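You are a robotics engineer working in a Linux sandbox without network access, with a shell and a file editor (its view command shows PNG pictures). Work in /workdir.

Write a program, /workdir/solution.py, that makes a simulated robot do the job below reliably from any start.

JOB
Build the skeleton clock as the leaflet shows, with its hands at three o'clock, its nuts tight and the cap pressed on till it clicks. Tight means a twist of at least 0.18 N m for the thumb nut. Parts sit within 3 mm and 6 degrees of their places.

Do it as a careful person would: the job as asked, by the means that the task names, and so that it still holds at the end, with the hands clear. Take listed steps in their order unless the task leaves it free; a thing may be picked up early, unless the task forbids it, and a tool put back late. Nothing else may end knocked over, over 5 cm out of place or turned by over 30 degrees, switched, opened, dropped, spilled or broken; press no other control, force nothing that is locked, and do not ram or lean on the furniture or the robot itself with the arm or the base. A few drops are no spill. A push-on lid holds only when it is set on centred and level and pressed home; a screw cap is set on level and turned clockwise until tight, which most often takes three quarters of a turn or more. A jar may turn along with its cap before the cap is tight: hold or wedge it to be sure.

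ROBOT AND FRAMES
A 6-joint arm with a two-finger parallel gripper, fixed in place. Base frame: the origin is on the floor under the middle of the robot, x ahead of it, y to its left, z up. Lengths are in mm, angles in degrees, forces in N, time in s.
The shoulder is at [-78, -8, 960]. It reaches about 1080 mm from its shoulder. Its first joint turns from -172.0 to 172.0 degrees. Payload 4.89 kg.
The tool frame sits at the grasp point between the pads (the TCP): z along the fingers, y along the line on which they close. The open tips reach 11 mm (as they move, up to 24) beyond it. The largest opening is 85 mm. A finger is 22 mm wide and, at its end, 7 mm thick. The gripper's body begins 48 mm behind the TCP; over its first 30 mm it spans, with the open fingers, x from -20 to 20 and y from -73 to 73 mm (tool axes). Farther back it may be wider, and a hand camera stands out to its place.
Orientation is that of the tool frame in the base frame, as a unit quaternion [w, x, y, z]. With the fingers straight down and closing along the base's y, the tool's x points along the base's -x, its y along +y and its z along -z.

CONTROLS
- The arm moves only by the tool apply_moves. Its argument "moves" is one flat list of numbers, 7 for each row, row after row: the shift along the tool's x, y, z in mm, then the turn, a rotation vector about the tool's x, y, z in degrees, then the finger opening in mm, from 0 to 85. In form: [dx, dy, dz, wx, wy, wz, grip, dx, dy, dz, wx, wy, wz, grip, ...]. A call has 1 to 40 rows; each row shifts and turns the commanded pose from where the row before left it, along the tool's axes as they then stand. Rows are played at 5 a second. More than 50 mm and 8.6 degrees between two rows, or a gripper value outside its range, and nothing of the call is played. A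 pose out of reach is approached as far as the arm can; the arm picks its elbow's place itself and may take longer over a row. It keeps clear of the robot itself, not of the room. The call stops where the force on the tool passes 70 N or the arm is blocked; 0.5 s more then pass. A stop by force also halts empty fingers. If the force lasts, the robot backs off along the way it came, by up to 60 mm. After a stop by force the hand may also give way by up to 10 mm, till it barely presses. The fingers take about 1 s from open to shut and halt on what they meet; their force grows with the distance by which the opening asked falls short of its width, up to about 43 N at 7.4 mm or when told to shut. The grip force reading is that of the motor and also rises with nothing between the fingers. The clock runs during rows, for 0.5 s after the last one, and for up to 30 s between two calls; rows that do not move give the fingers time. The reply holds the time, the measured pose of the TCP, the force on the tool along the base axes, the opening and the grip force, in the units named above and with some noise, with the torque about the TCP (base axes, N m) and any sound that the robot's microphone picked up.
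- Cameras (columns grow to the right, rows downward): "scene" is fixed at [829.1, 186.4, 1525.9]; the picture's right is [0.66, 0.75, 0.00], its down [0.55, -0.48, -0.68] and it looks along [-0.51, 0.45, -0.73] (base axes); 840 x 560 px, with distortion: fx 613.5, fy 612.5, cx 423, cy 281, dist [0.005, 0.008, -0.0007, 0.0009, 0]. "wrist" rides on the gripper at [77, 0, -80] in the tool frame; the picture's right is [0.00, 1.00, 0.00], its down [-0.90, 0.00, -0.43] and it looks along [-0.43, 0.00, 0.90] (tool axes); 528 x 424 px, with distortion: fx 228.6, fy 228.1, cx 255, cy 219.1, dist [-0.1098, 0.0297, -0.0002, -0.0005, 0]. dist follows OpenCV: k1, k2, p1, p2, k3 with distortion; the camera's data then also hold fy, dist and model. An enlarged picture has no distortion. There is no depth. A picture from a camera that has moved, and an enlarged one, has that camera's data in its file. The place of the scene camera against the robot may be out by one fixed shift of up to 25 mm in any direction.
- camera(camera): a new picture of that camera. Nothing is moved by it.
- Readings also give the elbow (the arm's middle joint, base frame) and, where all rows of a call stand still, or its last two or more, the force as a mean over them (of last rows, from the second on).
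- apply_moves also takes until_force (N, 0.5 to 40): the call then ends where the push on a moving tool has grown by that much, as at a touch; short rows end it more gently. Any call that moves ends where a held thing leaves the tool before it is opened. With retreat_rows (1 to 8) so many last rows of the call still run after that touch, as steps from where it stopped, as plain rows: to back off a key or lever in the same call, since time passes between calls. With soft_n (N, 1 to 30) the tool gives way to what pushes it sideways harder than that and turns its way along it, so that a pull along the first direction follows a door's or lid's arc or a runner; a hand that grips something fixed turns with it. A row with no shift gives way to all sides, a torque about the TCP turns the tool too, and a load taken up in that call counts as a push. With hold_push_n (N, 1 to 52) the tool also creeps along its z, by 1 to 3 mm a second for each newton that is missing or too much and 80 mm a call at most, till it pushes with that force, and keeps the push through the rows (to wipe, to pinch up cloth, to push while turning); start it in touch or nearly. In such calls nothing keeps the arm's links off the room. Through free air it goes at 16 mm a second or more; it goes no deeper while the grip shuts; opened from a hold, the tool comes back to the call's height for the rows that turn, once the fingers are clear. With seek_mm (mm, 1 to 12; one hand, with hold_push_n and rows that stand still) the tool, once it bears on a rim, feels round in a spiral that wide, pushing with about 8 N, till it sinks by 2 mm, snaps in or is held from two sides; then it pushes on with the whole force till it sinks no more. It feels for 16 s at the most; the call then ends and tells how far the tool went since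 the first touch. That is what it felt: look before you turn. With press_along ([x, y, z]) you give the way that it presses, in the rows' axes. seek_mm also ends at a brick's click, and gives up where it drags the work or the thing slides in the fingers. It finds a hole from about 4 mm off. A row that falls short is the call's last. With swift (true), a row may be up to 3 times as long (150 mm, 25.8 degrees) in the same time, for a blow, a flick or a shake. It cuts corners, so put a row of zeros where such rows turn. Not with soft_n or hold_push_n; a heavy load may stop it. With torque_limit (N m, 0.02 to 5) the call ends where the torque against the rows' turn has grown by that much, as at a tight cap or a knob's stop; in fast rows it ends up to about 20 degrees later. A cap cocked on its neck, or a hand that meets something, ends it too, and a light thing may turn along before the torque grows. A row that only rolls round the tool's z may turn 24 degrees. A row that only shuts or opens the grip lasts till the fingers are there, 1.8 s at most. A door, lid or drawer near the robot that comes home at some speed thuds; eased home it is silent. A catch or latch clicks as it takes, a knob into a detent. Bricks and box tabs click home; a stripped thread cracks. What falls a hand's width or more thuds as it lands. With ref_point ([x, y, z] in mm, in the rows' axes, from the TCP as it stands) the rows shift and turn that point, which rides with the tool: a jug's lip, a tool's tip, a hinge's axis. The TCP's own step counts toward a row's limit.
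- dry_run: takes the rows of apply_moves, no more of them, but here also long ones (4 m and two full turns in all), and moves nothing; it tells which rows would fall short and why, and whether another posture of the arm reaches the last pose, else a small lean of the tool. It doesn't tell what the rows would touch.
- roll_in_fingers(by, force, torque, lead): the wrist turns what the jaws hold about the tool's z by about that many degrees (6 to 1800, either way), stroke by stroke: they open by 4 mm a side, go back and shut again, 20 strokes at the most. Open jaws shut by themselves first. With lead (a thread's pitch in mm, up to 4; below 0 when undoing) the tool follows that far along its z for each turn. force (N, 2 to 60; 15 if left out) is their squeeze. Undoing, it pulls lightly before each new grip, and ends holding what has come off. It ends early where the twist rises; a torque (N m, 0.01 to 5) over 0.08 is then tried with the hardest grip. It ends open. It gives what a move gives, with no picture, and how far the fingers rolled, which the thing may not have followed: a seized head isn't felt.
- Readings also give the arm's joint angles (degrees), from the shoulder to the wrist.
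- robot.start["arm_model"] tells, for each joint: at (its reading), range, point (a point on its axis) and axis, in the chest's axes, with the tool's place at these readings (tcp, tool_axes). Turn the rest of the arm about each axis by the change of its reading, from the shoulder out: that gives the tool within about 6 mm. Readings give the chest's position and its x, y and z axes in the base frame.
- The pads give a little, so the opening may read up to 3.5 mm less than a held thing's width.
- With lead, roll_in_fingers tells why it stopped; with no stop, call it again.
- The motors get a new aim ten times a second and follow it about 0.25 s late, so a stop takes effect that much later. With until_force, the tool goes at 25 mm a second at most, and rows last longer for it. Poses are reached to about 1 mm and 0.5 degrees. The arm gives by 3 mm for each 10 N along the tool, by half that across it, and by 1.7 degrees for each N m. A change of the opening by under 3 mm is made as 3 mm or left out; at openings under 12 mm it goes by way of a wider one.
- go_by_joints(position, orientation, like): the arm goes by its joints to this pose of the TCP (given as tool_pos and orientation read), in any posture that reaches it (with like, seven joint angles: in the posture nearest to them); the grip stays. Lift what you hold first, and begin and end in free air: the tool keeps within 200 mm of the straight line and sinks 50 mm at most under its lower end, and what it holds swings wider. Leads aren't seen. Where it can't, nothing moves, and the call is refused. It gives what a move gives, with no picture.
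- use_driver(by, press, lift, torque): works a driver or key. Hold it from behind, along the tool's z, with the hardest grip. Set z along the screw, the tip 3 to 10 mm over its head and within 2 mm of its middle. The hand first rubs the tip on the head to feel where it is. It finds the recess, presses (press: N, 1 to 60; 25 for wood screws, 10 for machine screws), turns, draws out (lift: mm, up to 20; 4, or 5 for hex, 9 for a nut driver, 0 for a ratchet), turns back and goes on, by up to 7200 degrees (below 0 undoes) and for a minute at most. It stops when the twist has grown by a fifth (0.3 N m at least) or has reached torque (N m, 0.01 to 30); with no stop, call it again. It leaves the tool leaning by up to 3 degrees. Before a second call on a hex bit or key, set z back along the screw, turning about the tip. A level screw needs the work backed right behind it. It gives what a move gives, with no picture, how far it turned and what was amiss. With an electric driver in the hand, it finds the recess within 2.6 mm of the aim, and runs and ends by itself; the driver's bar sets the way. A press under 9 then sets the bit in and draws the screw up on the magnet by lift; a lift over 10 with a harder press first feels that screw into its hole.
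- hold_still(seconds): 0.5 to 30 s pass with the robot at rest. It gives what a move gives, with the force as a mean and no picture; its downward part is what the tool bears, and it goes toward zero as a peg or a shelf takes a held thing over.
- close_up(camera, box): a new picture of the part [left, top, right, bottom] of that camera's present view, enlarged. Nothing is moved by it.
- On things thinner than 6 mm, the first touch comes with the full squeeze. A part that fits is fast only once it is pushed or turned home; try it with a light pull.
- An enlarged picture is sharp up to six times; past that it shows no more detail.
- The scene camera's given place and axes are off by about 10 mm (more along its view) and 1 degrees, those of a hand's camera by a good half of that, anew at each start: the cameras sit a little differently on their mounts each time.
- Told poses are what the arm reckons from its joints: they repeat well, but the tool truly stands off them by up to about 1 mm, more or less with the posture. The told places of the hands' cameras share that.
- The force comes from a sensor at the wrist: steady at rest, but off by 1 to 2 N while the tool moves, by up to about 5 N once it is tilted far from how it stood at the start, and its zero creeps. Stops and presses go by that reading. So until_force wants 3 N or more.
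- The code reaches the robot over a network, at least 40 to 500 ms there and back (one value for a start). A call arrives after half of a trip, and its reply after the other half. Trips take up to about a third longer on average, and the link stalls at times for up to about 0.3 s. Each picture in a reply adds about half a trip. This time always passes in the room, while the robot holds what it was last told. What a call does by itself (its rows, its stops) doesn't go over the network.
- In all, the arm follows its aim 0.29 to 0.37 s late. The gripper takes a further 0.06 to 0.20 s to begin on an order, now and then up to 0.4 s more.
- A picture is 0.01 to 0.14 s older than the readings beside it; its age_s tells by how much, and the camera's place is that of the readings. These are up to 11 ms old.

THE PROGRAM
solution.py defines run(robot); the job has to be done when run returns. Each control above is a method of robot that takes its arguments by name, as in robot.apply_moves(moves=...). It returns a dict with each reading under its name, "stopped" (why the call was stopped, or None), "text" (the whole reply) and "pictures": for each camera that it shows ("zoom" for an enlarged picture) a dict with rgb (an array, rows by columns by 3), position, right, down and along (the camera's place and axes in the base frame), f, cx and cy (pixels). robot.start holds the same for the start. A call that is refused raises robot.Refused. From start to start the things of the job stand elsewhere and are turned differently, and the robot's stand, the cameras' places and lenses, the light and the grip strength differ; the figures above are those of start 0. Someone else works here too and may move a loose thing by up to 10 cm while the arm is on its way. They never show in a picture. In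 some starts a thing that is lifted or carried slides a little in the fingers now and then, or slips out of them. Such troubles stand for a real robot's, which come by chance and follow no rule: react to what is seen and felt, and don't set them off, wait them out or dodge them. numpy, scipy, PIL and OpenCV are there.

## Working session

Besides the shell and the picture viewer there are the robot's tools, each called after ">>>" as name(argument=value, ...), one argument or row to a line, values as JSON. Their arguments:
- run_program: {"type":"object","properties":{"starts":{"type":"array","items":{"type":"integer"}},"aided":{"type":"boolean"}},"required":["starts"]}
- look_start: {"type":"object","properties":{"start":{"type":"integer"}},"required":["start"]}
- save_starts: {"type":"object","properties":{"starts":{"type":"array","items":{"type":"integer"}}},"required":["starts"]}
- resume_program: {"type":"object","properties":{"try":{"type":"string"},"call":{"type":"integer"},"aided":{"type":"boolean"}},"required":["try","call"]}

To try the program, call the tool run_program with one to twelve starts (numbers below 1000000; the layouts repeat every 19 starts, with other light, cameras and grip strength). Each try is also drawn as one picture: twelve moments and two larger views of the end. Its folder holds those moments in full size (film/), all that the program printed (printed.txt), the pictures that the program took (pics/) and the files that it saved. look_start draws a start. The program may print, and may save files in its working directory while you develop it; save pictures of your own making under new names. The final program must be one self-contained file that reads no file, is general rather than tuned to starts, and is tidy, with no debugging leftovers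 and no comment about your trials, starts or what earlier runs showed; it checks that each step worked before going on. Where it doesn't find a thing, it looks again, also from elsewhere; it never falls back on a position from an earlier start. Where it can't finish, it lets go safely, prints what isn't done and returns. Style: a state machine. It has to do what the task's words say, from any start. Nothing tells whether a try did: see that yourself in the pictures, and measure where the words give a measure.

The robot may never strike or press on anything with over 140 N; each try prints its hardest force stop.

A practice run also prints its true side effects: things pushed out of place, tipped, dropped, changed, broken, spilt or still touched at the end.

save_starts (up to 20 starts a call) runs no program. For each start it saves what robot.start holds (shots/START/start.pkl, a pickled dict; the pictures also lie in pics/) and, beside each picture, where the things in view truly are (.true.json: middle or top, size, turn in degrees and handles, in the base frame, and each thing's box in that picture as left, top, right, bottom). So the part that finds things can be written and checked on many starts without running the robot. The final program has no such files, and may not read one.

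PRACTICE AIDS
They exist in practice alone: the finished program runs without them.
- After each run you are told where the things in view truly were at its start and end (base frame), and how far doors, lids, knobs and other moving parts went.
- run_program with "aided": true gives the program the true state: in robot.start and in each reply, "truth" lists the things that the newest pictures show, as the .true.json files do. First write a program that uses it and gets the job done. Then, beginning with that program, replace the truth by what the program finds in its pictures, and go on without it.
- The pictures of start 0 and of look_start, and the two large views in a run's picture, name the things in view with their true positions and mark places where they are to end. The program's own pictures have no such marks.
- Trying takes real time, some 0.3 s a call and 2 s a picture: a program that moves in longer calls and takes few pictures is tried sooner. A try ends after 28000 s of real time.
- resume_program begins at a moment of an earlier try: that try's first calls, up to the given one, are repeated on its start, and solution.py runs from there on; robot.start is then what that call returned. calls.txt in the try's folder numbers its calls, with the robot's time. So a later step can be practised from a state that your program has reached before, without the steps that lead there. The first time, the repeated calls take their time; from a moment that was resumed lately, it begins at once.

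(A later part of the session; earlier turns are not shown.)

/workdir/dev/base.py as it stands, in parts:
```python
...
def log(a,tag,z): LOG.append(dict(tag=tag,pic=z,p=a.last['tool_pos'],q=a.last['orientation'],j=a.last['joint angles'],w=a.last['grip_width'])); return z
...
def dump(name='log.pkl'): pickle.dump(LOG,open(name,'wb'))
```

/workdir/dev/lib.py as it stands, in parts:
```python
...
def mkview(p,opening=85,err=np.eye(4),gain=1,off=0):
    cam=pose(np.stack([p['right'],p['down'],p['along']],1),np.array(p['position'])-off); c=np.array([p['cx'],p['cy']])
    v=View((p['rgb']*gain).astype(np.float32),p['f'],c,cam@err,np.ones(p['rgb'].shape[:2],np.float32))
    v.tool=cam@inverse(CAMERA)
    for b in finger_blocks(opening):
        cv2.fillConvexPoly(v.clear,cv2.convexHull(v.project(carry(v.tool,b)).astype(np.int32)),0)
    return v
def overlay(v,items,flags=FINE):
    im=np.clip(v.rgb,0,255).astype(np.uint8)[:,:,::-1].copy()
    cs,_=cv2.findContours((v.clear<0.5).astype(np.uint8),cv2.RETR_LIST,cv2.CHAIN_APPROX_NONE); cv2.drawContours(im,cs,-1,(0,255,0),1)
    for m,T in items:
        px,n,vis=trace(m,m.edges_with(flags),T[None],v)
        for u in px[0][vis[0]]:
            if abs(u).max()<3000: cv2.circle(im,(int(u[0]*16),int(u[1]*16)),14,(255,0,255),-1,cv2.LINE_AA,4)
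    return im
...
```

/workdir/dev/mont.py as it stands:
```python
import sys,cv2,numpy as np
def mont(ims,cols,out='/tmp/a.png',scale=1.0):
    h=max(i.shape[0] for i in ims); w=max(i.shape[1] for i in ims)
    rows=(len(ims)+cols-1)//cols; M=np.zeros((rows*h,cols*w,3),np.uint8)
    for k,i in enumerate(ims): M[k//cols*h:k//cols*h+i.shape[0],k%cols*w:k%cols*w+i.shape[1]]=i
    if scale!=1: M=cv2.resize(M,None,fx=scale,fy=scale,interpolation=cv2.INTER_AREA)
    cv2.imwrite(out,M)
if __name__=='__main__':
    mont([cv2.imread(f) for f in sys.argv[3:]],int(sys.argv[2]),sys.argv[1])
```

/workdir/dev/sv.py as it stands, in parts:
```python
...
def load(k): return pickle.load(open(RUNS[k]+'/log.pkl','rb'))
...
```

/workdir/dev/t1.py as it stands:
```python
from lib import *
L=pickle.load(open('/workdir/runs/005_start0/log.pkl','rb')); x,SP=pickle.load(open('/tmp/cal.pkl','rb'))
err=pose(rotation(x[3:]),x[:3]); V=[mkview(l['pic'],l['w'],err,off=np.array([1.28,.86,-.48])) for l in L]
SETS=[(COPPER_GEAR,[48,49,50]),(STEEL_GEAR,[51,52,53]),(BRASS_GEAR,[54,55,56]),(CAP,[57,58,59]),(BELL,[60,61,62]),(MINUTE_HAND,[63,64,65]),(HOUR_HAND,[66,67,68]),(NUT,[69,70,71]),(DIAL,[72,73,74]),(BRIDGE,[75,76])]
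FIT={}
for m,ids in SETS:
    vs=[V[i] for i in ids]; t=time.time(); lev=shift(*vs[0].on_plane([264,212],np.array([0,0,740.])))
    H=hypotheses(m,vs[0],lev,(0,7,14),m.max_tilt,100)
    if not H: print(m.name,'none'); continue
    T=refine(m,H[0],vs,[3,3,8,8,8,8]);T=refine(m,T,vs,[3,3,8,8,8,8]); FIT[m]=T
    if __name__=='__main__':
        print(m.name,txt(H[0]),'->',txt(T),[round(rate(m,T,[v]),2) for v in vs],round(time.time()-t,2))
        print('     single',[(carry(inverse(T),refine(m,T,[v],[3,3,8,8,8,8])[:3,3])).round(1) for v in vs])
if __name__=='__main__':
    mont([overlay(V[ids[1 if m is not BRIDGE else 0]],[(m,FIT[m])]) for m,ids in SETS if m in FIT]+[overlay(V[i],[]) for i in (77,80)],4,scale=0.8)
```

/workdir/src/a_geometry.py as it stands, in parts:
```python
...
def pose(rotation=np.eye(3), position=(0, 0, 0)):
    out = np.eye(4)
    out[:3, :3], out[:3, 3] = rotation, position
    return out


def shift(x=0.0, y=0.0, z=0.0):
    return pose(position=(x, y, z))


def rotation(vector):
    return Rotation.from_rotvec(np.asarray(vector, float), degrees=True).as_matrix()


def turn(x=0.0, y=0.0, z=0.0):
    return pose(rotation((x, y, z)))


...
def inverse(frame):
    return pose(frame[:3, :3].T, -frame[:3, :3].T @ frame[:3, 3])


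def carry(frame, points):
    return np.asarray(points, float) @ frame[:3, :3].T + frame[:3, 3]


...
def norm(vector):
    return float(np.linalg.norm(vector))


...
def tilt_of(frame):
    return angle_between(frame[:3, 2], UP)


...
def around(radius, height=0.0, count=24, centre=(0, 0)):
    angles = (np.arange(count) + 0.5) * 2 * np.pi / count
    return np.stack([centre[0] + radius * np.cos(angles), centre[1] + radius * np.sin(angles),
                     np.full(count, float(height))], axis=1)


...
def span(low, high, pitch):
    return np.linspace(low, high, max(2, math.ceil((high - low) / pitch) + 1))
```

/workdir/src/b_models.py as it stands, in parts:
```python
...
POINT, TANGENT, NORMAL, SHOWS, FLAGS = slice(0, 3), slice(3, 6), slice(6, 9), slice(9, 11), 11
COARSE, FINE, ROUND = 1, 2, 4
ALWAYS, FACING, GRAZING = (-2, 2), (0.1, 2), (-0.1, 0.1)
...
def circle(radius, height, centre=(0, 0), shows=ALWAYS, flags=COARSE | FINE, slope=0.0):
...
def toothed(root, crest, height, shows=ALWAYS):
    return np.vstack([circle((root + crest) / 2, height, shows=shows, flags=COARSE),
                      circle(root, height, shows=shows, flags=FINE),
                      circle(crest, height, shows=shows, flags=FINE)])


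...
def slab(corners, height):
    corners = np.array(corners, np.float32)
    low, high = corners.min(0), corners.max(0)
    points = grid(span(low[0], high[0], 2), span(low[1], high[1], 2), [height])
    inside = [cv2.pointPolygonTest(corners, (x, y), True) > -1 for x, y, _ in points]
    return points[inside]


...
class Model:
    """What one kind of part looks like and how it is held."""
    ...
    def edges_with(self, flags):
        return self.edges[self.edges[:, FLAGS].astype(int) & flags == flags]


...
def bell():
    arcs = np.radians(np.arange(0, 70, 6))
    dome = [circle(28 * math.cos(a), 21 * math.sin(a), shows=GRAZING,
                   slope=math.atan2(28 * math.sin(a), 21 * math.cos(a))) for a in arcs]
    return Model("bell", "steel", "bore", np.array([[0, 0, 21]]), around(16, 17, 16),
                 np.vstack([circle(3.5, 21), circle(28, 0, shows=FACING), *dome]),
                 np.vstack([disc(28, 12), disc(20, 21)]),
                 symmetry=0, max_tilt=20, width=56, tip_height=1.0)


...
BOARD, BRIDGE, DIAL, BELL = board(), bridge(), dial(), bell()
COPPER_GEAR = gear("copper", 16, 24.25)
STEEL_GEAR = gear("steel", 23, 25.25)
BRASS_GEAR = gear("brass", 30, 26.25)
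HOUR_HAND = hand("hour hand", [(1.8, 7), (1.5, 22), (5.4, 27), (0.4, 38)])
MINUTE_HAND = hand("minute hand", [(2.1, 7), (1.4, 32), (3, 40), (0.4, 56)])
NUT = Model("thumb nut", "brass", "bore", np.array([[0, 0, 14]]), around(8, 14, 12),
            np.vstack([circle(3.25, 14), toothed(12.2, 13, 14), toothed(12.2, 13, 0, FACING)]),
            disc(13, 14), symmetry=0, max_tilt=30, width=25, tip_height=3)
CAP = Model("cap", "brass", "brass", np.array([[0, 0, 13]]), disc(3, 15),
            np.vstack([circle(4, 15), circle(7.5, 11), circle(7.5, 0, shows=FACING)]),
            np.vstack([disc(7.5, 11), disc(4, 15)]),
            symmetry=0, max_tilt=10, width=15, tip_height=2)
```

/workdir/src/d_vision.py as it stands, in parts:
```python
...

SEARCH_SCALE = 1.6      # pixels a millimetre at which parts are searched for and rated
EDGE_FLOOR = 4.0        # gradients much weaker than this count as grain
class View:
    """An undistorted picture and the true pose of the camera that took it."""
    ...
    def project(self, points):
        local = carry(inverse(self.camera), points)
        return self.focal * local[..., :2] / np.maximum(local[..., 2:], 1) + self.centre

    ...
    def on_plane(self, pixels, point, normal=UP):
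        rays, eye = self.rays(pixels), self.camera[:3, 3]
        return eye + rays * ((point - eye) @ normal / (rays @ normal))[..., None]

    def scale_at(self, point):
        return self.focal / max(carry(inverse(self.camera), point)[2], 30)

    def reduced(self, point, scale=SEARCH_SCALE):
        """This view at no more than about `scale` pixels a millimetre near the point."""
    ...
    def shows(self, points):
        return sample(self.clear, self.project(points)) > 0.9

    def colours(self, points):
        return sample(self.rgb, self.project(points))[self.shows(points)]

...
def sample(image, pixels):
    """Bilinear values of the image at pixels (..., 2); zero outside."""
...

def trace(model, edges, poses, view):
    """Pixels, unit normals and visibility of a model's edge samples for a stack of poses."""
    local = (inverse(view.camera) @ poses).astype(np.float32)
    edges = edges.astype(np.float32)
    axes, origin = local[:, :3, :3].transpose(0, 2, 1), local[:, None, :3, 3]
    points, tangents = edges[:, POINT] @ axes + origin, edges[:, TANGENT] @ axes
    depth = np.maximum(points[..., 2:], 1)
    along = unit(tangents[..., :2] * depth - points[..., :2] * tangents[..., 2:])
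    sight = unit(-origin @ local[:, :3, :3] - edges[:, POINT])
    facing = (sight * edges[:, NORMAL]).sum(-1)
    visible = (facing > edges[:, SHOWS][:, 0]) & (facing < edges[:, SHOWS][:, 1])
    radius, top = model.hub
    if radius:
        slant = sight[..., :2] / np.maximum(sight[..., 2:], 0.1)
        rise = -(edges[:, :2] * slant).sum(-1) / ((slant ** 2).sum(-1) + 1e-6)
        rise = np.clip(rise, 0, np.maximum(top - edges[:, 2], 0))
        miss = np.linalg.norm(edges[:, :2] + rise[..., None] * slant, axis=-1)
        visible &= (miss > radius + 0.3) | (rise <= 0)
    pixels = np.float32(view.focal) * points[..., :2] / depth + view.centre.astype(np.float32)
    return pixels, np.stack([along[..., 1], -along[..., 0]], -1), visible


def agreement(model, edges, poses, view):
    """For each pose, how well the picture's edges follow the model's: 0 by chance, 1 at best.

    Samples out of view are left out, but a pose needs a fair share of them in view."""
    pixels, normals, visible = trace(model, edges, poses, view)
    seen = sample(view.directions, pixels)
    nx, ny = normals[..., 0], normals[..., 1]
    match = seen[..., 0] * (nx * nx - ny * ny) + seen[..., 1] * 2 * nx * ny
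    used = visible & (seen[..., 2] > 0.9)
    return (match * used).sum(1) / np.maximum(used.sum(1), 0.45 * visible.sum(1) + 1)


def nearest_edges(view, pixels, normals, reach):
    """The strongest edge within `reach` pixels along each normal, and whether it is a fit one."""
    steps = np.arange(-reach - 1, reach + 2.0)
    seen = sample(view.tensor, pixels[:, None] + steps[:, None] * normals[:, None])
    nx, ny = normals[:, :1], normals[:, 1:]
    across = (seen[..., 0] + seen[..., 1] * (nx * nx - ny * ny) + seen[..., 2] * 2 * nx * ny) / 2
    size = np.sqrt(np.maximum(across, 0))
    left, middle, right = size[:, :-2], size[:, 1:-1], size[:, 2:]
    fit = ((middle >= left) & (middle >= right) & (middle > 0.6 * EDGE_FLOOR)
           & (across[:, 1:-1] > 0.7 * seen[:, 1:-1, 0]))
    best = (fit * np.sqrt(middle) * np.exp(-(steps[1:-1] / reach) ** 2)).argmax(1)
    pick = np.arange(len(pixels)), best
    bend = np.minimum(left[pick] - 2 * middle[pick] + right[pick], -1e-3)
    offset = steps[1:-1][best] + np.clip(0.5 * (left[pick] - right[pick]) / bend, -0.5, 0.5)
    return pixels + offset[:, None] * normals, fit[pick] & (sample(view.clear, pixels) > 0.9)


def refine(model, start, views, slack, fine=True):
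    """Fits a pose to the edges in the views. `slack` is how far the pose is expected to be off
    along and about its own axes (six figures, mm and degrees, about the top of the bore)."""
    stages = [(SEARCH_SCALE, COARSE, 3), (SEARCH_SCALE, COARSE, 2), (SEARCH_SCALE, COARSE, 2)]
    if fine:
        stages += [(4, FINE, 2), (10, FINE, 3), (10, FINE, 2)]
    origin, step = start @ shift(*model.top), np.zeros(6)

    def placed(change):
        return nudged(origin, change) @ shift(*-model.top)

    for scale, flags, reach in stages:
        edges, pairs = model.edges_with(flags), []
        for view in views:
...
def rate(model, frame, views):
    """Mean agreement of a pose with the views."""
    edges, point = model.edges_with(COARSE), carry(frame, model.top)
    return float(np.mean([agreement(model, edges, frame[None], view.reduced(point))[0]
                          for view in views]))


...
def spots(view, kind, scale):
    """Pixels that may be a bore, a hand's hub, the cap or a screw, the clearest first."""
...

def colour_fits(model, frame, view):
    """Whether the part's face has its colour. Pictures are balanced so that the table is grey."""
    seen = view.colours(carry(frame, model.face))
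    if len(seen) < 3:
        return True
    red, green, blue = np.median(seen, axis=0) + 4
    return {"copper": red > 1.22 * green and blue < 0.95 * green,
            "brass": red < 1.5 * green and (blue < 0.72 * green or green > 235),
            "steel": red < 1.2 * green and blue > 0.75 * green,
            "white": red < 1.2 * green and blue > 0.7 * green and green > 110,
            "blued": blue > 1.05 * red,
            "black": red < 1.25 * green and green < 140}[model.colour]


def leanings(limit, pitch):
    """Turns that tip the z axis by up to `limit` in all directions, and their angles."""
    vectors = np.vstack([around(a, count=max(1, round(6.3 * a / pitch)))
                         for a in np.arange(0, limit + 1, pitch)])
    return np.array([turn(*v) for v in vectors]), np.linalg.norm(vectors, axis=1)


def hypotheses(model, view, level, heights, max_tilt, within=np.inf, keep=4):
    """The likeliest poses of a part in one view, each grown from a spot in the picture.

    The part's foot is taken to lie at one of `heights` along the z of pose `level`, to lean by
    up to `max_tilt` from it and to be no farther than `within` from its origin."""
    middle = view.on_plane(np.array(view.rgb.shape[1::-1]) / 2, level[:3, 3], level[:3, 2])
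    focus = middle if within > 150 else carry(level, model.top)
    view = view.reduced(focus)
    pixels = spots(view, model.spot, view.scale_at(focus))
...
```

View /tmp/a.png

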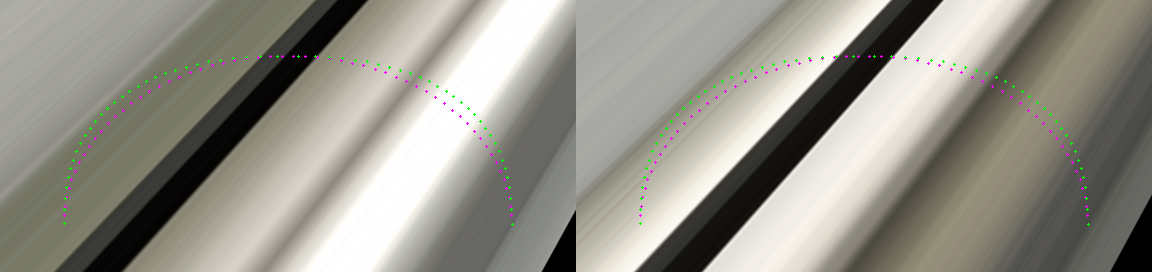

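```bash
cd /workdir; python - <<'E'
import re
p='src/b_models.py'; s=open(p).read()
s=s.replace('''    arcs = np.radians(np.arange(0, 70, 6))
    dome = [circle(28 * math.cos(a), 21 * math.sin(a), shows=GRAZING,
                   slope=math.atan2(28 * math.sin(a), 21 * math.cos(a))) for a in arcs]
''','''    power, dome = 2.7, []
    for arc in np.radians(np.arange(3, 75, 7)):
        r, z = math.cos(arc) ** (2 / power), math.sin(arc) ** (2 / power)
        slope = math.atan2(28 * z ** (power - 1), 21 * r ** (power - 1))
        dome.append(circle(28.1 * r, 21 * z, shows=GRAZING, slope=slope))
''').replace("toothed(12.2, 13, 0, FACING)","toothed(12.2, 13, 5.5, FACING)")
open(p,'w').write(s)
p='src/d_vision.py'; s=open(p).read()
s=s.replace("SEARCH_SCALE = 1.6 ","SEARCH_SCALE = 1.25")
s=s.replace("stages += [(4, FINE, 2), (10, FINE, 3), (10, FINE, 2)]","stages += [(2.5, FINE, 2), (5, FINE, 2), (10, FINE, 2), (10, FINE, 2)]")
i=s.index("def hypotheses")
s=s[:i]+'''def hypotheses(model, views, level, heights, max_tilt, within=np.inf, keep=3):
    """The likeliest poses of a part, each grown from a spot in the first of the views.

    The part's foot is taken to lie at one of `heights` along the z of pose `level`, to lean by
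    up to `max_tilt` from it and to be no farther than `within` from its origin."""
    origin, normal, view = level[:3, 3], level[:3, 2], views[0]
    middle = view.on_plane(np.array(view.rgb.shape[1::-1]) / 2, origin, normal)
    focus = middle if within > 150 else carry(level, model.top)
    views = [view.reduced(focus) for view in views]
    view = views[0]
    pixels = spots(view, model.spot, view.scale_at(focus))
    edges = model.edges_with(COARSE)
    leans, angles = leanings(max_tilt, 8)
    last_spin = model.symmetry if len(model.anchors) == 1 else 360
    spins = np.array([turn(z=a) for a in span(0, last_spin, 90 / model.radius)[:-1]])

    def scores(poses, samples=edges):
        flat = poses.reshape(-1, 4, 4)
        return np.mean([agreement(model, samples, flat, v) for v in views], 0)

    found = []
    for anchor in model.anchors:
        places = np.stack([view.on_plane(pixels, carry(level, (0, 0, anchor[2] + h)), normal)
                           for h in heights], 1)
        near = np.linalg.norm(places - origin, axis=2).min(1) < within + norm(anchor)
        for choices in places[near][:60]:
            seats = np.array([pose(level[:3, :3], place) for place in choices])
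            leaned = (seats[:, None] @ leans).reshape(-1, 4, 4)
            cost, back = np.tile(angles, len(seats)) * 0.002, shift(*-anchor)
            if model.hub[0]:
                ranks = np.argsort(cost - scores(leaned @ back, model.edges_with(COARSE | ROUND)))
                seats = np.concatenate([seats[::2], leaned[ranks[:3]]])
            if model.symmetry:
                back = spins[scores(seats[:, None] @ spins @ back).argmax() % len(spins)] @ back
            rated = scores(leaned @ back) - cost
            best = leaned[rated.argmax()] @ back
            if colour_fits(model, best, view):
                found.append((rated.max(), best))
    found.sort(key=lambda item: -item[0])
    return [frame for _, frame in found[:keep]]

'''
open(p,'w').write(s)
E
cd dev; sed -i 's/H=hypotheses(m,vs\[0\],lev,(0,7,14),m.max_tilt,100)/H=hypotheses(m,vs if m is not HOUR_HAND else vs[:1],lev,(0,4,8,12,16),m.max_tilt,100)/' t1.py; python t1.py | sed 's/array//g'
cat > t2.py <<'E'
from t1 import *
def fine_score(m,T,vs,sc=4):
    return np.mean([agreement(m,m.edges_with(FINE),T[None],v.reduced(T[:3,3],sc))[0] for v in vs])
vs=[V[i] for i in (69,70,71)]; T=shift(*carry(FIT[NUT],NUT.top))@shift(*-NUT.top)
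def scan(name,T,vs,f,vals,sc):
    print(name,[(round(x,2),round(fine_score(Model('b','','',NUT.anchors,None,f(x),None,0),T,vs,sc),2)) for x in vals])
scan('nut low',T,vs[1:],lambda z:circle(12.6,z,shows=FACING),np.arange(2,9,0.5),2.5)
scan('nut r',T,vs,lambda r:circle(r,14),np.arange(12,13.6,0.2),2.5)
scan('nut r',T,vs[:1],lambda r:np.vstack([circle(r,14),circle(r+1e-3,14)]),np.arange(12,13.6,0.1),10)
E
python t2.py | sed 's/np.float64//g; s/np.float32//g'
```

```text
copper gear [179.31 697.65 740.  ] tilt 0.0 yaw 68.6 -> [178.52 697.8  739.66] tilt 0.1 yaw 67.8 [0.81, 0.76, 0.71] 1.97
     single [([-0.2, -0.3, -0.2]), ([-0. , -0.1,  0.2]), ([ 0.2,  0. , -0.1])]
steel gear [150.1  779.37 752.  ] tilt 0.0 yaw 45.8 -> [149.62 779.73 753.41] tilt 0.2 yaw 47.1 [0.78, 0.77, 0.75] 2.09
     single [([-0.1, -0. ,  0.4]), ([ 0.1, -0.4,  0.4]), ([0.1, 0.1, 0.1])]
brass gear [168.23 869.76 740.  ] tilt 0.0 yaw 43.8 -> [167.86 869.79 739.54] tilt 0.1 yaw 43.1 [0.84, 0.78, 0.75] 2.45
     single [([ 0.2, -0.1,  0.1]), ([ 0.1, -0.2,  0.4]), ([-0. ,  0.1, -0.1])]
cap [117.2  708.86 740.  ] tilt 0.0 yaw 0.0 -> [117.57 708.06 739.73] tilt 0.3 yaw 0.1 [0.88, 0.73, 0.72] 0.1
     single [([-0.1, -0.2, -1. ]), ([-0.3,  0.1, -0.5]), ([ 0.4,  0.4, -0.4])]
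bell [ 45.44 669.06 740.  ] tilt 0.0 yaw 0.0 -> [ 44.25 669.64 739.66] tilt 0.9 yaw -0.0 [0.63, 0.73, 0.58] 0.33
     single [([ 0.9, -0.7, -5.8]), ([-0.3,  0.1, -0.3]), ([-0.7,  0.8,  0.9])]
minute hand [172.91 594.05 740.1 ] tilt 8.0 yaw 179.2 -> [172.81 594.12 739.6 ] tilt 0.5 yaw 179.2 [0.73, 0.76, 0.76] 0.31
     single [([ 0.1,  0.4, -0.3]), ([ 0.5, -0.5, -0.7]), ([-0.7, -0.2, -0.7])]
hour hand none
thumb nut [612.73 643.87 740.  ] tilt 0.0 yaw 0.0 -> [612.82 645.26 739.67] tilt 3.7 yaw -0.0 [0.88, 0.8, 0.81] 0.13
     single [([ 2.4, -2.4,  4.2]), ([ 1.7, -1.8,  2. ]), ([-3.2,  0.1,  2.9])]
dial [594.65 507.5  744.54] tilt 16.0 yaw 167.7 -> [594.01 506.63 744.39] tilt 14.6 yaw 168.2 [0.87, 0.85, 0.82] 15.92
     single [([-0. ,  0. ,  0.1]), ([-0. , -0.2,  0. ]), ([-0.1,  0.2, -0.2])]
bridge [617.17 789.87 752.  ] tilt 0.0 yaw 155.9 -> [617.52 790.77 751.02] tilt 0.5 yaw 155.5 [0.81, 0.76] 10.21
     single [([-0.1,  0. , -0.1]), ([ 0.1, -0.6, -0.6])]
hour hand none
nut low [((2.0), (0.59)), ((2.5), (0.51)), ((3.0), (0.48)), ((3.5), (0.51)), ((4.0), (0.57)), ((4.5), (0.58)), ((5.0), (0.55)), ((5.5), (0.43)), ((6.0), (0.23)), ((6.5), (0.08)), ((7.0), (-0.03)), ((7.5), (-0.09)), ((8.0), (-0.12)), ((8.5), (-0.14))]
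nut r [((12.0), (0.11)), ((12.2), (0.21)), ((12.4), (0.36)), ((12.6), (0.47)), ((12.8), (0.55)), ((13.0), (0.58)), ((13.2), (0.59)), ((13.4), (0.5))]
nut r [((12.0), (0.01)), ((12.1), (0.03)), ((12.2), (0.03)), ((12.3), (0.01)), ((12.4), (0.02)), ((12.5), (0.07)), ((12.6), (0.22)), ((12.7), (0.32)), ((12.8), (0.22)), ((12.9), (0.03)), ((13.0), (-0.04)), ((13.1), (0.03)), ((13.2), (0.15)), ((13.3), (0.27)), ((13.4), (0.26)), ((13.5), (0.14))]
```

```bash
cd /workdir; python - <<'E'
p='src/b_models.py'; s=open(p).read()
s=s.replace("toothed(12.2, 13, 14), toothed(12.2, 13, 5.5, FACING)","toothed(12.6, 13.25, 14),\n                       toothed(12.6, 13.25, 4, FACING)")
open(p,'w').write(s)
p='src/d_vision.py'; s=open(p).read()
i=s.index("def trace"); j=s.index("def nearest_edges")
s=s[:i]+'''def trace(model, edges, poses, view):
    """Pixels, unit normals and visibility of a model's edge samples for a stack of poses."""
    local = (inverse(view.camera) @ poses).astype(np.float32)
    rows = np.ascontiguousarray(edges.T, np.float32)
    axes, origin = local[:, :3, :3], local[:, :3, 3:]
    x, y, depth = np.moveaxis(axes @ rows[POINT] + origin, 1, 0)
    tx, ty, tz = np.moveaxis(axes @ rows[TANGENT], 1, 0)
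    depth = np.maximum(depth, 1)
    x, y = x / depth, y / depth
    nx, ny = ty - y * tz, x * tz - tx
    size = np.sqrt(nx * nx + ny * ny) + 1e-6
    sx, sy, sz = np.moveaxis(-axes.transpose(0, 2, 1) @ origin - rows[POINT], 1, 0)
    (px, py, pz), (fx, fy, fz), (least, most) = rows[POINT], rows[NORMAL], rows[SHOWS]
    facing = (sx * fx + sy * fy + sz * fz) / np.sqrt(sx * sx + sy * sy + sz * sz)
    visible = (facing > least) & (facing < most)
    radius, top = model.hub
    if radius:
        way = np.clip(-(px * sx + py * sy) / (sx * sx + sy * sy + 1e-3), 0,
                      np.maximum(top - pz, 0) / np.maximum(sz, 1))
        visible &= (way <= 0) | ((px + way * sx) ** 2 + (py + way * sy) ** 2 > (radius + 0.3) ** 2)
    pixels = [float(view.focal) * a + float(c) for a, c in zip((x, y), view.centre)]
    return np.stack(pixels, -1), np.stack([nx / size, ny / size], -1), visible


def agreement(model, edges, poses, view):
    """For each pose, how well the picture's edges follow the model's: 0 by chance, 1 at best.

    Samples out of view are left out, but a pose needs a fair share of them in view."""
    pixels, normals, visible = trace(model, edges, poses.reshape(-1, 4, 4), view)
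    seen = sample(view.directions, pixels)
    nx, ny = normals[..., 0], normals[..., 1]
    match = seen[..., 0] * (nx * nx - ny * ny) + seen[..., 1] * 2 * nx * ny
    used = visible & (seen[..., 2] > 0.9)
    weight = np.maximum(0.75 * used.sum(1) + 0.25 * visible.sum(1), 0.5 * visible.sum(1) + 1)
    return (match * used).sum(1) / weight


'''+s[j:]
i=s.index("def hypotheses")
s=s[:i]+'''def hypotheses(model, views, level, heights, max_tilt, within=np.inf, keep=3):
    """The likeliest poses of a part, each grown from a spot in the first of the views.

    The part's foot is taken to lie at one of `heights` along the z of pose `level`, to lean by
    up to `max_tilt` from it and to be no farther than `within` from its origin."""
    origin, normal, view = level[:3, 3], level[:3, 2], views[0]
    middle = view.on_plane(np.array(view.rgb.shape[1::-1]) / 2, origin, normal)
    focus = middle if within > 150 else carry(level, model.top)
    views = [view.reduced(focus) for view in views]
    view = views[0]
    pixels = spots(view, model.spot, view.scale_at(focus))
    edges, rounds = model.edges_with(COARSE), model.edges_with(COARSE | ROUND)
    few, rounds = edges[::len(edges) // 90 + 1], rounds[::len(rounds) // 70 + 1]
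    leans, angles = leanings(max_tilt, 8)
    costs = np.tile(angles, len(heights)) * 0.002
    last_spin = model.symmetry if len(model.anchors) == 1 else 360
    spins = np.array([turn(z=a) for a in span(0, last_spin, 90 / model.radius)[:-1]])

    def best(items, count):
        return sorted(items, key=lambda item: -item[0])[:count]

    seated = []
    for anchor in model.anchors:
        places = np.stack([view.on_plane(pixels, carry(level, (0, 0, anchor[2] + h)), normal)
                           for h in heights], 1)
        near = np.linalg.norm(places - origin, axis=2).min(1) < within + norm(anchor)
        for choices in places[near][:50]:
            seats = np.array([pose(level[:3, :3], place) for place in choices])
            leaned, back = (seats[:, None] @ leans).reshape(-1, 4, 4), shift(*-anchor)
            score, seats = 0, seats[::2]
            if len(model.anchors) == 1:
                scores = agreement(model, rounds, leaned @ back, view) - costs
                score, seats = scores.max(), np.concatenate([seats, leaned[np.argsort(-scores)[:5]]])
            seated.append((score, seats, leaned, back))
    spun = []
    for _, seats, leaned, back in best(seated, 16 if len(model.anchors) == 1 else len(seated)):
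        scores = agreement(model, few, seats[:, None] @ spins @ back, view)
        seat, spin = divmod(scores.argmax(), len(spins))
        if colour_fits(model, seats[seat] @ spins[spin] @ back, view):
            spun.append((scores.max(), leaned @ spins[spin] @ back))
    found = []
    for _, poses in best(spun, keep + 2):
        scores = np.mean([agreement(model, edges, poses, v) for v in views], 0) - costs
        found.append((scores.max(), poses[scores.argmax()]))
    return [frame for _, frame in best(found, keep)]

'''
open(p,'w').write(s)
E
cd dev; python t1.py | sed 's/array//g'
cat > t3.py <<'E'
from lib import *
RUNS={int(d.split('start')[1])%19:d for d in glob.glob('/workdir/runs/008_*')+glob.glob('/workdir/runs/009_*')+glob.glob('/workdir/runs/010_*')}
NAMES={'clock backboard':BOARD,'copper gear':COPPER_GEAR,'steel gear':STEEL_GEAR,'brass gear':BRASS_GEAR,'steel bridge':BRIDGE,'clock dial':DIAL,'hour hand':HOUR_HAND,'minute hand':MINUTE_HAND,'clock bell':BELL,'thumb nut':NUT,'brass cap':CAP}
def truthxy(t):
    m=NAMES[t['name']]; dy={BOARD:-23.5,HOUR_HAND:-15,MINUTE_HAND:-24}.get(m,0); return (np.array(t['centre'])+rotation((0,0,t['yaw']))@[0,dy,0])[:2]
def survey(k):
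    L,S,P=pickle.load(open(RUNS[k]+'/log.pkl','rb')); tiles=[l for l in L if l['tag']=='tile']
    px=np.concatenate([l['pic']['rgb'][::4,::4].reshape(-1,3) for l in tiles]).astype(float)+1
    ch=np.log(px/px[:,1:2]); c=np.median(ch,0)
    for r in (0.1,0.05,0.03): c=np.median(ch[abs(ch-c).max(1)<r],0)
    return [mkview(l['pic'],85,gain=np.exp(-c)) for l in tiles],[t for t in S['truth'] if t['name'] in NAMES],np.exp(c)
def one(k):
    V,TR,c=survey(k); out=[f'{k} cast {c}']; t0=time.time(); res={}
    for m in NAMES.values():
        C=[]
        for i,v in enumerate(V):
            for T in hypotheses(m,[v],shift(z=740),(0,) if m is BOARD else (0,7,14),m.max_tilt,keep=4 if m is NUT else 2):
                T=refine(m,T,[v],[3,3,3,5,5,5],fine=False); C.append((rate(m,T,[v]),T,i))
        C.sort(key=lambda c:-c[0]); res[m.name]=C
        tr=[truthxy(t) for t in TR if NAMES[t['name']] is m]
        good=[max([c[0] for c in C if norm(c[1][:2,3]-x)<14]+[0]) for x in tr]
        bad=[c for c in C if min(norm(c[1][:2,3]-x) for x in tr)>=14]
        out.append(f"{m.name[:6]} {'/'.join('%d'%(100*g) for g in good)}:{int(100*bad[0][0]) if bad else 0}"+('!!' if bad and bad[0][0]>min(good)-0.05 or min(good)<0.4 else ''))
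    pickle.dump(res,open(f'/tmp/det{k}.pkl','wb'))
    return ' '.join(out)+f' {time.time()-t0:.0f}s'
if __name__=='__main__':
    from multiprocessing import Pool
    cv2.setNumThreads(1)
    with Pool(2) as p:
        for s in p.imap(one,[int(a) for a in sys.argv[1:]] or range(19)): print(s,flush=True)
E
OMP_NUM_THREADS=1 python t3.py
```

```text
copper gear [179.31 697.65 740.  ] tilt 0.0 yaw 68.6 -> [178.52 697.8  739.66] tilt 0.1 yaw 67.8 [0.81, 0.76, 0.71] 0.21
     single [([-0.2, -0.3, -0.2]), ([-0. , -0.1,  0.2]), ([ 0.2,  0. , -0.1])]
steel gear [150.1  779.37 752.  ] tilt 0.0 yaw 45.8 -> [149.62 779.73 753.41] tilt 0.2 yaw 47.1 [0.78, 0.77, 0.75] 0.2
     single [([-0.1, -0. ,  0.4]), ([ 0.1, -0.4,  0.4]), ([0.1, 0.1, 0.1])]
brass gear [168.23 869.76 740.  ] tilt 0.0 yaw 43.8 -> [167.86 869.79 739.54] tilt 0.1 yaw 43.1 [0.84, 0.78, 0.75] 0.19
     single [([ 0.2, -0.1,  0.1]), ([ 0.1, -0.2,  0.4]), ([-0. ,  0.1, -0.1])]
cap [117.2  708.86 740.  ] tilt 0.0 yaw 0.0 -> [117.57 708.06 739.72] tilt 0.3 yaw 0.1 [0.88, 0.73, 0.72] 0.09
     single [([-0.1, -0.2, -1. ]), ([-0.3,  0.1, -0.5]), ([ 0.4,  0.4, -0.4])]
bell [ 45.44 669.06 740.  ] tilt 0.0 yaw 0.0 -> [ 44.25 669.64 739.66] tilt 0.9 yaw -0.0 [0.63, 0.73, 0.58] 0.14
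     single [([ 0.9, -0.7, -5.8]), ([-0.3,  0.1, -0.3]), ([-0.7,  0.8,  0.9])]
minute hand [171.51 594.05 740.  ] tilt 0.0 yaw -179.2 -> [172.81 594.12 739.6 ] tilt 0.5 yaw 179.2 [0.73, 0.76, 0.76] 0.11
     single [([ 0.1,  0.4, -0.3]), ([ 0.5, -0.5, -0.7]), ([-0.7, -0.2, -0.7])]
hour hand none
thumb nut [612.73 643.87 740.  ] tilt 0.0 yaw 0.0 -> [612.57 644.84 739.68] tilt 1.8 yaw -0.2 [0.92, 0.87, 0.84] 0.09
     single [([0.2, 0.1, 1.2]), ([ 0.5, -0.8,  0.9]), ([-0.7, -0.1,  0.8])]
dial [594.65 507.5  744.54] tilt 16.0 yaw 167.7 -> [594.01 506.63 744.39] tilt 14.6 yaw 168.2 [0.87, 0.85, 0.82] 0.2
     single [([-0. ,  0. ,  0.1]), ([-0. , -0.2,  0. ]), ([-0.1,  0.2, -0.2])]
bridge [617.17 789.87 752.  ] tilt 0.0 yaw 155.9 -> [617.52 790.77 751.02] tilt 0.5 yaw 155.5 [0.78, 0.63] 0.26
     single [([-0.1,  0.1, -0.1]), ([ 0.1, -0.6, -0.6])]
0 cast [1.01 1.   0.96] backbo 60:35 copper 74:70!! steel  79:34 brass  77:48 bridge 75:38 dial 83:22 hour h 75:65 minute 80:54 bell 70:63 thumb  84/53/85:51!! cap 50:42 9s
1 cast [0.97 1.   1.01] backbo 65:54 copper 75:63 steel  77:74!! brass  73:49 bridge 82:59 dial 80:21 hour h 82:63 minute 75:60 bell 75:55 thumb  88/86/87:55 cap 56:51!! 9s
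2 cast [1.04 1.   0.97] backbo 59:39 copper 69:66!! steel  80:37 brass  74:66 bridge 83:38 dial 81:18 hour h 22:49!! minute 72:23 bell 76:52 thumb  84/76/75:52 cap 68:49 9s
3 cast [1.01 1.   0.94] backbo 72:43 copper 78:76!! steel  83:34 brass  84:72 bridge 82:43 dial 78:26 hour h 68:56 minute 71:47 bell 60:62!! thumb  87/84/86:54 cap 61:45 8s
4 cast [1.02 1.   0.98] backbo 80:43 copper 72:74!! steel  78:71 brass  81:55 bridge 91:53 dial 81:25 hour h 50:58!! minute 74:37 bell 62:56 thumb  87/86/83:52 cap 91:43 9s
5 cast [0.97 1.   0.96] backbo 53:36 copper 56:63!! steel  84:50 brass  32:82!! bridge 69:64!! dial 83:22 hour h 57:66!! minute 85:68 bell 73:46 thumb  87/87/85:54 cap 61:56!! 9s
6 cast [1.05 1.   0.94] backbo 66:34 copper 71:66!! steel  69:40 brass  69:75!! bridge 80:59 dial 79:22 hour h 71:66 minute 79:49 bell 72:49 thumb  85/83/90:49 cap 68:44 9s
7 cast [0.99 1.   0.98] backbo 72:46 copper 84:65 steel  83:81!! brass  77:81!! bridge 88:34 dial 81:26 hour h 73:41 minute 60:54 bell 65:58 thumb  85/82/83:54 cap 71:52 9s
8 cast [0.97 1.   1.  ] backbo 57:38 copper 73:68!! steel  70:81!! brass  77:69 bridge 72:39 dial 82:23 hour h 78:56 minute 58:58!! bell 75:59 thumb  86/84/86:56 cap 48:42 9s
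9 cast [1.02 1.   0.98] backbo 74:40 copper 65:65!! steel  80:30 brass  78:72 bridge 92:38 dial 83:22 hour h 74:66 minute 83:36 bell 69:54 thumb  88/85/86:56 cap 76:47 9s
10 cast [1.01 1.   0.98] backbo 79:42 copper 74:64 steel  84:80!! brass  75:82!! bridge 79:47 dial 79:25 hour h 36:68!! minute 82:41 bell 76:55 thumb  90/87/86:51 cap 71:57 9s
11 cast [1.01 1.   0.98] backbo 70:61 copper 82:69 steel  80:70 brass  76:73!! bridge 88:61 dial 79:24 hour h 70:60 minute 74:48 bell 72:63 thumb  79/82/82:87!! cap 51:54!! 8s
12 cast [1.04 1.   0.96] backbo 72:55 copper 78:69 steel  80:66 brass  77:31 bridge 82:50 dial 79:21 hour h 73:64 minute 84:35 bell 62:54 thumb  89/85/86:54 cap 47:47!! 8s
13 cast [1.05 1.   0.85] backbo 70:54 copper 65:46 steel  84:84!! brass  81:64 bridge 68:38 dial 81:27 hour h 53:47 minute 58:39 bell 75:61 thumb  87/70/77:53 cap 79:46 8s
14 cast [0.94 1.   1.01] backbo 69:40 copper 64:68!! steel  69:55 brass  73:49 bridge 83:39 dial 79:20 hour h 76:62 minute 79:58 bell 74:55 thumb  88/86/86:55 cap 66:43 8s
15 cast [0.98 1.   1.  ] backbo 65:44 copper 74:72!! steel  69:35 brass  79:76!! bridge 81:38 dial 82:23 hour h 36:64!! minute 82:38 bell 70:45 thumb  89/87/87:52 cap 69:45 8s
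16 cast [1.01 1.   0.99] backbo 79:36 copper 72:56 steel  80:35 brass  69:76!! bridge 91:33 dial 82:20 hour h 82:66 minute 83:65 bell 72:61 thumb  84/88/86:53 cap 81:57 8s
17 cast [0.96 1.   1.01] backbo 77:50 copper 75:74!! steel  81:78!! brass  85:27 bridge 76:41 dial 81:24 hour h 79:61 minute 75:59 bell 78:64 thumb  84/84/88:57 cap 57:47 8s
18 cast [1.08 1.   0.92] backbo 70:42 copper 62:77!! steel  76:37 brass  82:31 bridge 78:40 dial 73:21 hour h 73:59 minute 78:39 bell 71:55 thumb  86/87/83:55 cap 56:52!! 8s
```

```bash
cd /workdir/dev; cat > t4.py <<'E'
from t3 import *
ERR={}
for k in range(19):
    V,TR,c=survey(k); res=pickle.load(open(f'/tmp/det{k}.pkl','rb')); obs=[]; P0=[]
    for t in TR:
        m=NAMES[t['name']]
        if m is BOARD or t['tilt']>0 or m in (CAP,BRIDGE): continue
        x=truthxy(t); o=[(i,V[i].project(carry(T,m.top))) for s,T,i in res[m.name] if s>0.6 and norm(T[:2,3]-x)<12]
        if o: obs+=[(i,u,len(P0)) for i,u in o]; P0.append([*x,t['foot_top_z'][0]-0.4+m.top[2]])
    P0=np.array(P0); cams=[v.camera for v in V]
    def f(y):
        E=pose(rotation(y[3:6]),y[:3]); P=P0+y[6:].reshape(-1,3); r=[]
        for i,u,j in obs: V[i].camera=cams[i]@E; r.append(V[i].project(P[j])-u)
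        return np.concatenate(r+[y[6:]*np.tile([0.5,0.5,2],len(P0)),y[:3]/20])
    s=least_squares(f,np.zeros(6+P0.size),loss='soft_l1',f_scale=0.3); ERR[k]=pose(rotation(s.x[3:6]),s.x[:3]); print(k,len(obs),s.x[:6],np.median(abs(s.fun[:2*len(obs)])).round(2),end=' | ')
pickle.dump(ERR,open('/tmp/err.pkl','wb'))
E
python t4.py; cd ..; python - <<'E'
p='src/d_vision.py'; s=open(p).read()
i=s.index("def colour_fits"); j=s.index("def leanings")
s=s[:i]+'''def colour_fits(model, frame, views):
    """Whether the part's face has its colour. Pictures are balanced so that the table is grey."""
    seen = np.vstack([view.colours(carry(frame, model.face)) for view in views])
    if len(seen) < 3:
        return False
    unclipped = seen[seen.max(1) < 235]
    glare = len(unclipped) < 0.25 * len(seen)
    red, green, blue = np.median(seen if glare else unclipped, axis=0) + 4
    yellowness = (green - blue) / max(red - blue, 1)
    return {"copper": red > 1.3 * blue and (yellowness < 0.56 or glare),
            "brass": (blue < 0.6 * green and yellowness > 0.5) or (glare and blue < red),
            "steel": red < 1.2 * green and blue > 0.72 * green,
            "white": red < 1.2 * green and blue > 0.7 * green and green > 110,
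            "blued": blue > 1.03 * red,
            "black": red < 1.25 * green and green < 140}[model.colour]


'''+s[j:]
i=s.index("def hypotheses")
s=s[:i]+'''def showing(model, frame, views):
    """Those of the views in which a good part of the model lies open to the camera."""
    points = carry(frame, model.edges[::4, POINT])
    return [view for view in views if view.shows(points).mean() > 0.5]


def best(items, count):
    return sorted(items, key=lambda item: -item[0])[:count]


def hypotheses(model, view, views, level, heights, max_tilt, within=np.inf, keep=3):
    """The likeliest poses of a part that grow from spots in `view`, as judged by all `views`.

    The part's foot is taken to lie at one of `heights` along the z of pose `level`, to lean by
    up to `max_tilt` from it and to be no farther than `within` from its origin."""
    origin, normal = level[:3, 3], level[:3, 2]
    middle = view.on_plane(np.array(view.rgb.shape[1::-1]) / 2, origin, normal)
    focus = middle if within > 150 else carry(level, model.top)
    view = view.reduced(focus)
    pixels = spots(view, model.spot, view.scale_at(focus))
    edges, rounds = model.edges_with(COARSE), model.edges_with(COARSE | ROUND)
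    few, rounds = edges[::len(edges) // 90 + 1], rounds[::len(rounds) // 70 + 1]
    leans, angles = leanings(max_tilt, 8)
    centred = len(model.anchors) == 1
    spins = np.array([turn(z=a) for a in
                      span(0, model.symmetry if centred else 360, 90 / model.radius)[:-1]])
    some = slice(len(heights) // 4, None, max(1, len(heights) // 2))

    seated = []
    for anchor in model.anchors:
        places = np.stack([view.on_plane(pixels, carry(level, (0, 0, anchor[2] + h)), normal)
                           for h in heights], 1)
        near = np.linalg.norm(places - origin, axis=2).min(1) < within + norm(anchor)
        for choices in places[near][:50]:
            seats = np.array([pose(level[:3, :3], place) for place in choices])
            score, likely, back = 0, seats[some], shift(*-anchor)
            if centred:
                leaned = (likely[:, None] @ leans).reshape(-1, 4, 4)
                scores = agreement(model, rounds, leaned @ back, view)
                score, likely = scores.max(), np.vstack([likely, leaned[np.argsort(-scores)[:6]]])
            seated.append((score, likely, seats, back))

    spun = []
    for _, likely, seats, back in best(seated, 16 if centred else len(seated)):
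        scores = agreement(model, few, likely[:, None] @ spins @ back, view)
        seat, spin = divmod(scores.argmax(), len(spins))
        guess = likely[seat] @ spins[spin] @ back
        if colour_fits(model, guess, [view]):
            spun.append((scores.max(), guess, seats[:, None] @ leans @ spins[spin] @ back))

    found = []
    for _, guess, poses in best(spun, keep + 1):
        judges = [v.reduced(guess[:3, 3]) for v in showing(model, guess, views)] or [view]
        scores = np.mean([agreement(model, few, poses, v) for v in judges], 0)
        scores -= 0.002 * np.tile(angles, len(heights))
        found.append((scores.max(), poses.reshape(-1, 4, 4)[scores.argmax()]))
    return [frame for _, frame in best(found, keep)]


@dataclass(eq=False)
class Sighting:
    model: Model
    pose: np.ndarray
    score: float = 1.0

    @property
    def top(self):
        return carry(self.pose, self.model.top)

    def covers(self, point):
        """Whether the point lies in or under this part."""
        tops = carry(self.pose, self.model.tops)
        above = np.linalg.norm(tops[:, :2] - point[:2], axis=1) < 4
        return bool((tops[above, 2] > point[2] - 4).any())


def sight(model, start, views, slack=(3, 3, 4, 5, 5, 5), fine=True):
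    """Fits a part from a first guess; the score is 0 if its colour is wrong."""
    views = showing(model, start, views)
    if not views:
        return Sighting(model, start, 0.0)
    frame = refine(model, start, views, slack, fine)
    if model is DIAL:
        marks = [np.vstack([view.colours(carry(frame, around(1.5) + DIAL_MARK * [1, side, 1]))
                            for view in views]) for side in (1, -1)]
        redness = [(m[:, 0] - m[:, 1]).mean() if len(m) else 40 for m in marks]
        frame = frame if redness[0] >= redness[1] else frame @ turn(z=180)
    return Sighting(model, frame, rate(model, frame, views) * colour_fits(model, frame, views))


def candidates(model, views, level, heights, within=np.inf, fine=False):
    """Sightings of one kind of part in a set of views, the best first."""
    found = [sight(model, guess, views, fine=fine) for view in views
             for guess in hypotheses(model, view, views, level, heights, model.max_tilt, within)]
    return sorted(found, key=lambda sighting: -sighting.score)

'''
open(p,'w').write(s)
E
cd dev; cat > t5.py <<'E'
from t3 import *
ERR=pickle.load(open('/tmp/err.pkl','rb'))
def get(k):
    V,TR,c=survey(k)
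    for v in V: v.camera=v.camera@ERR[k]
    return V,TR
def one(k):
    V,TR=get(k); out=[f'{k}']; t0=time.time(); C=[]
    for m in NAMES.values(): C+=candidates(m,V,shift(z=739.6),(0,) if m is BOARD else span(0,21,3))
    C.sort(key=lambda s:-s.score); acc=[]
    for s in C:
        if s.score>0.3 and not any(a.covers(s.top) for a in acc): acc.append(s)
    pickle.dump([(s.model.name,s.pose,s.score) for s in acc],open(f'/tmp/acc{k}.pkl','wb'))
    for m in NAMES.values():
        A=[a for a in acc if a.model is m]; tr=[truthxy(t) for t in TR if NAMES[t['name']] is m]
        good=[max([a.score for a in A if norm(a.pose[:2,3]-x)<9]+[0]) for x in tr]
        bad=[a.score for a in A if min(norm(a.pose[:2,3]-x) for x in tr)>=9]
        out.append(f"{m.name[:4]} {'/'.join('%d'%(100*g) for g in good)}"+(f":{int(100*bad[0])}" if bad else '')+('!!' if bad and bad[0]>min(good)-0.05 or min(good)<0.4 else ''))
    return ' '.join(out)+f' {time.time()-t0:.0f}s'
if __name__=='__main__':
    from multiprocessing import Pool
    cv2.setNumThreads(1)
    with Pool(2) as p:
        for s in p.imap(one,[int(a) for a in sys.argv[1:]] or range(19)): print(s,flush=True)
E
echo; OMP_NUM_THREADS=1 python t5.py
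```

```text
0 18 [-2.19  0.01 -7.19 -0.09 -0.01 -0.34] 0.07 | 1 19 [-0.3  -0.21 -8.76 -0.2  -0.11  0.22] 0.13 | 2 17 [-0.4  -2.97 -8.91 -1.    0.05  0.24] 0.18 | 3 20 [-4.11 -4.65 -6.96  0.08  0.09  0.23] 0.12 | 4 17 [-2.25  3.28  3.99 -0.49 -0.11  0.27] 0.08 | 5 6 [ 0.26  0.47 19.99 -0.12  0.83 -0.02] 0.03 | 6 17 [-0.95 -1.03  8.81 -0.09  0.09  0.44] 0.11 | 7 20 [-0.91  3.8   3.74  0.84  0.24  0.72] 0.19 | 8 14 [-2.82 -0.15 11.44 -0.12  0.4  -0.35] 0.08 | 9 19 [ 0.72 -4.34  3.22  0.18 -0.08  0.73] 0.09 | 10 18 [ 0.46  1.06  0.88 -0.4   0.16 -0.07] 0.08 | 11 2 [ 2.69  1.07 -3.84 -0.27  1.39  0.64] 0.01 | 12 22 [ 3.89  1.73  7.26  1.02 -0.7  -0.25] 0.09 | 13 15 [ 0.52  1.14  3.32 -0.01 -0.32 -0.58] 0.1 | 14 19 [-9.24 -0.06 -1.9  -0.15 -0.1   0.24] 0.06 | 15 21 [ 3.45 -2.93  7.43 -0.43  0.14  0.1 ] 0.1 | 16 20 [ 0.23  4.53  3.25  0.21  0.32 -0.08] 0.08 | 17 22 [ 2.93  1.02 -0.19  0.85 -0.08 -0.56] 0.1 | 18 18 [ 5.1   4.01 -2.38  0.78 -0.24 -0.34] 0.09 | 
0 back 61 copp 65 stee 73 bras 77 brid 75:34 dial 76:32 hour 78 minu 81 bell 70:30 thum 83/0/76!! cap 63 9s
1 back 67:43 copp 68 stee 73:30 bras 54 brid 67:35 dial 75 hour 82 minu 77:60 bell 75 thum 83/83/82 cap 69:34 9s
2 back 63:41 copp 68 stee 73 bras 71 brid 71:30 dial 79 hour 37!! minu 73 bell 69:34 thum 85/74/79:50 cap 66 10s
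3 back 73 copp 78:32 stee 79 bras 82:32 brid 75:32 dial 74 hour 68 minu 72 bell 59:41 thum 81/79/83:34 cap 64:42 10s
4 back 65:39 copp 69:49 stee 72:72!! bras 81 brid 73:36 dial 81 hour 74 minu 68 bell 62:31 thum 80/84/82 cap 90 11s
5 back 61 copp 50 stee 83:30 bras 0!! brid 66 dial 74 hour 59 minu 71 bell 65:36 thum 79/86/85:36 cap 52:57!! 10s
6 back 65:41 copp 71 stee 66:48 bras 69 brid 76 dial 78 hour 73 minu 75 bell 72 thum 79/79/82 cap 65 10s
7 back 67:41 copp 79 stee 80:68 bras 73 brid 71:30 dial 79 hour 72 minu 67 bell 61:35 thum 83/78/81 cap 70 10s
8 back 63:32 copp 66 stee 68:55 bras 77 brid 72:36 dial 82 hour 78 minu 58 bell 71 thum 80/79/85 cap 67 10s
9 back 68:51 copp 64 stee 76 bras 78 brid 77:34 dial 83 hour 75 minu 81 bell 69 thum 78/83/82:40 cap 72:31 10s
10 back 65:30 copp 63:49 stee 83:66 bras 0:74!! brid 70:37 dial 75 hour 0!! minu 76 bell 71:34 thum 85/83/83 cap 62:39 10s
11 back 65 copp 76 stee 73:67 bras 73 brid 62:35 dial 74 hour 68 minu 77 bell 63:44 thum 81/78/82:44 cap 63 11s
12 back 59:42 copp 70 stee 73:51 bras 71 brid 83:37 dial 79 hour 74 minu 79 bell 66:34 thum 83/81/81 cap 43:35 10s
13 back 67:54 copp 60 stee 84:39 bras 80 brid 65:30 dial 80 hour 56 minu 69 bell 69:33 thum 78/68/76 cap 78:33 11s
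14 back 65:35 copp 62 stee 64:46 bras 67 brid 77:39 dial 78 hour 78 minu 78:33 bell 71:36 thum 85/86/82 cap 68 11s
15 back 61 copp 67 stee 63:30 bras 71 brid 81:31 dial 81 hour 49:33 minu 76 bell 69 thum 85/80/80 cap 68:35 11s
16 back 67 copp 66 stee 78 bras 67 brid 77:30 dial 82 hour 80 minu 81 bell 66:45 thum 84/85/85 cap 73 11s
17 back 70 copp 69:41 stee 77:45 bras 80 brid 74:35 dial 80 hour 79 minu 76 bell 70:32 thum 84/80/81 cap 60:43 11s
18 back 64:36 copp 58 stee 73 bras 71 brid 79:37 dial 73 hour 78 minu 74 bell 71:39 thum 84/83/79:45 cap 65:34 10s
```

```bash
cd /workdir/dev; cat > t6.py <<'E'
from t5 import *
M={m.name:m for m in NAMES.values()}; ims=[]
def crop(k,m,T,label):
    V,TR=get(k); vs=showing(m,T,V); 
    if not vs: vs=V
    P=carry(T,m.top); v=min(vs,key=lambda v:norm(v.camera[:2,3]-P[:2])); u=v.project(P); K=3
    A=np.array([[K,0,150-K*u[0]],[0,K,150-K*u[1]]]); w=View(cv2.warpAffine(v.rgb,A,(300,300)),v.focal*K,v.centre*K+A[:,2],v.camera,np.ones((300,300),np.float32))
    im=overlay(w,[(m,T)],COARSE); cv2.putText(im,f'{k} {label} n{len(vs)} z{T[2,3]-740:.0f} t{tilt_of(T):.0f}',(2,15),0,0.5,(0,0,255),1); return im
for k in range(19):
    V,TR=get(k)
    for n,T,s in pickle.load(open(f'/tmp/acc{k}.pkl','rb')):
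        m=M[n]; ok=min(norm(T[:2,3]-truthxy(t)) for t in TR if NAMES[t['name']] is m)<9
        if (not ok and s>0.5) or (ok and s<0.57): ims.append(crop(k,m,T,f"{'ok' if ok else 'BAD'} {n[:6]} {s:.2f}"))
mont(ims,6,scale=0.9)
E
python t6.py
```

```text
(no output)
```

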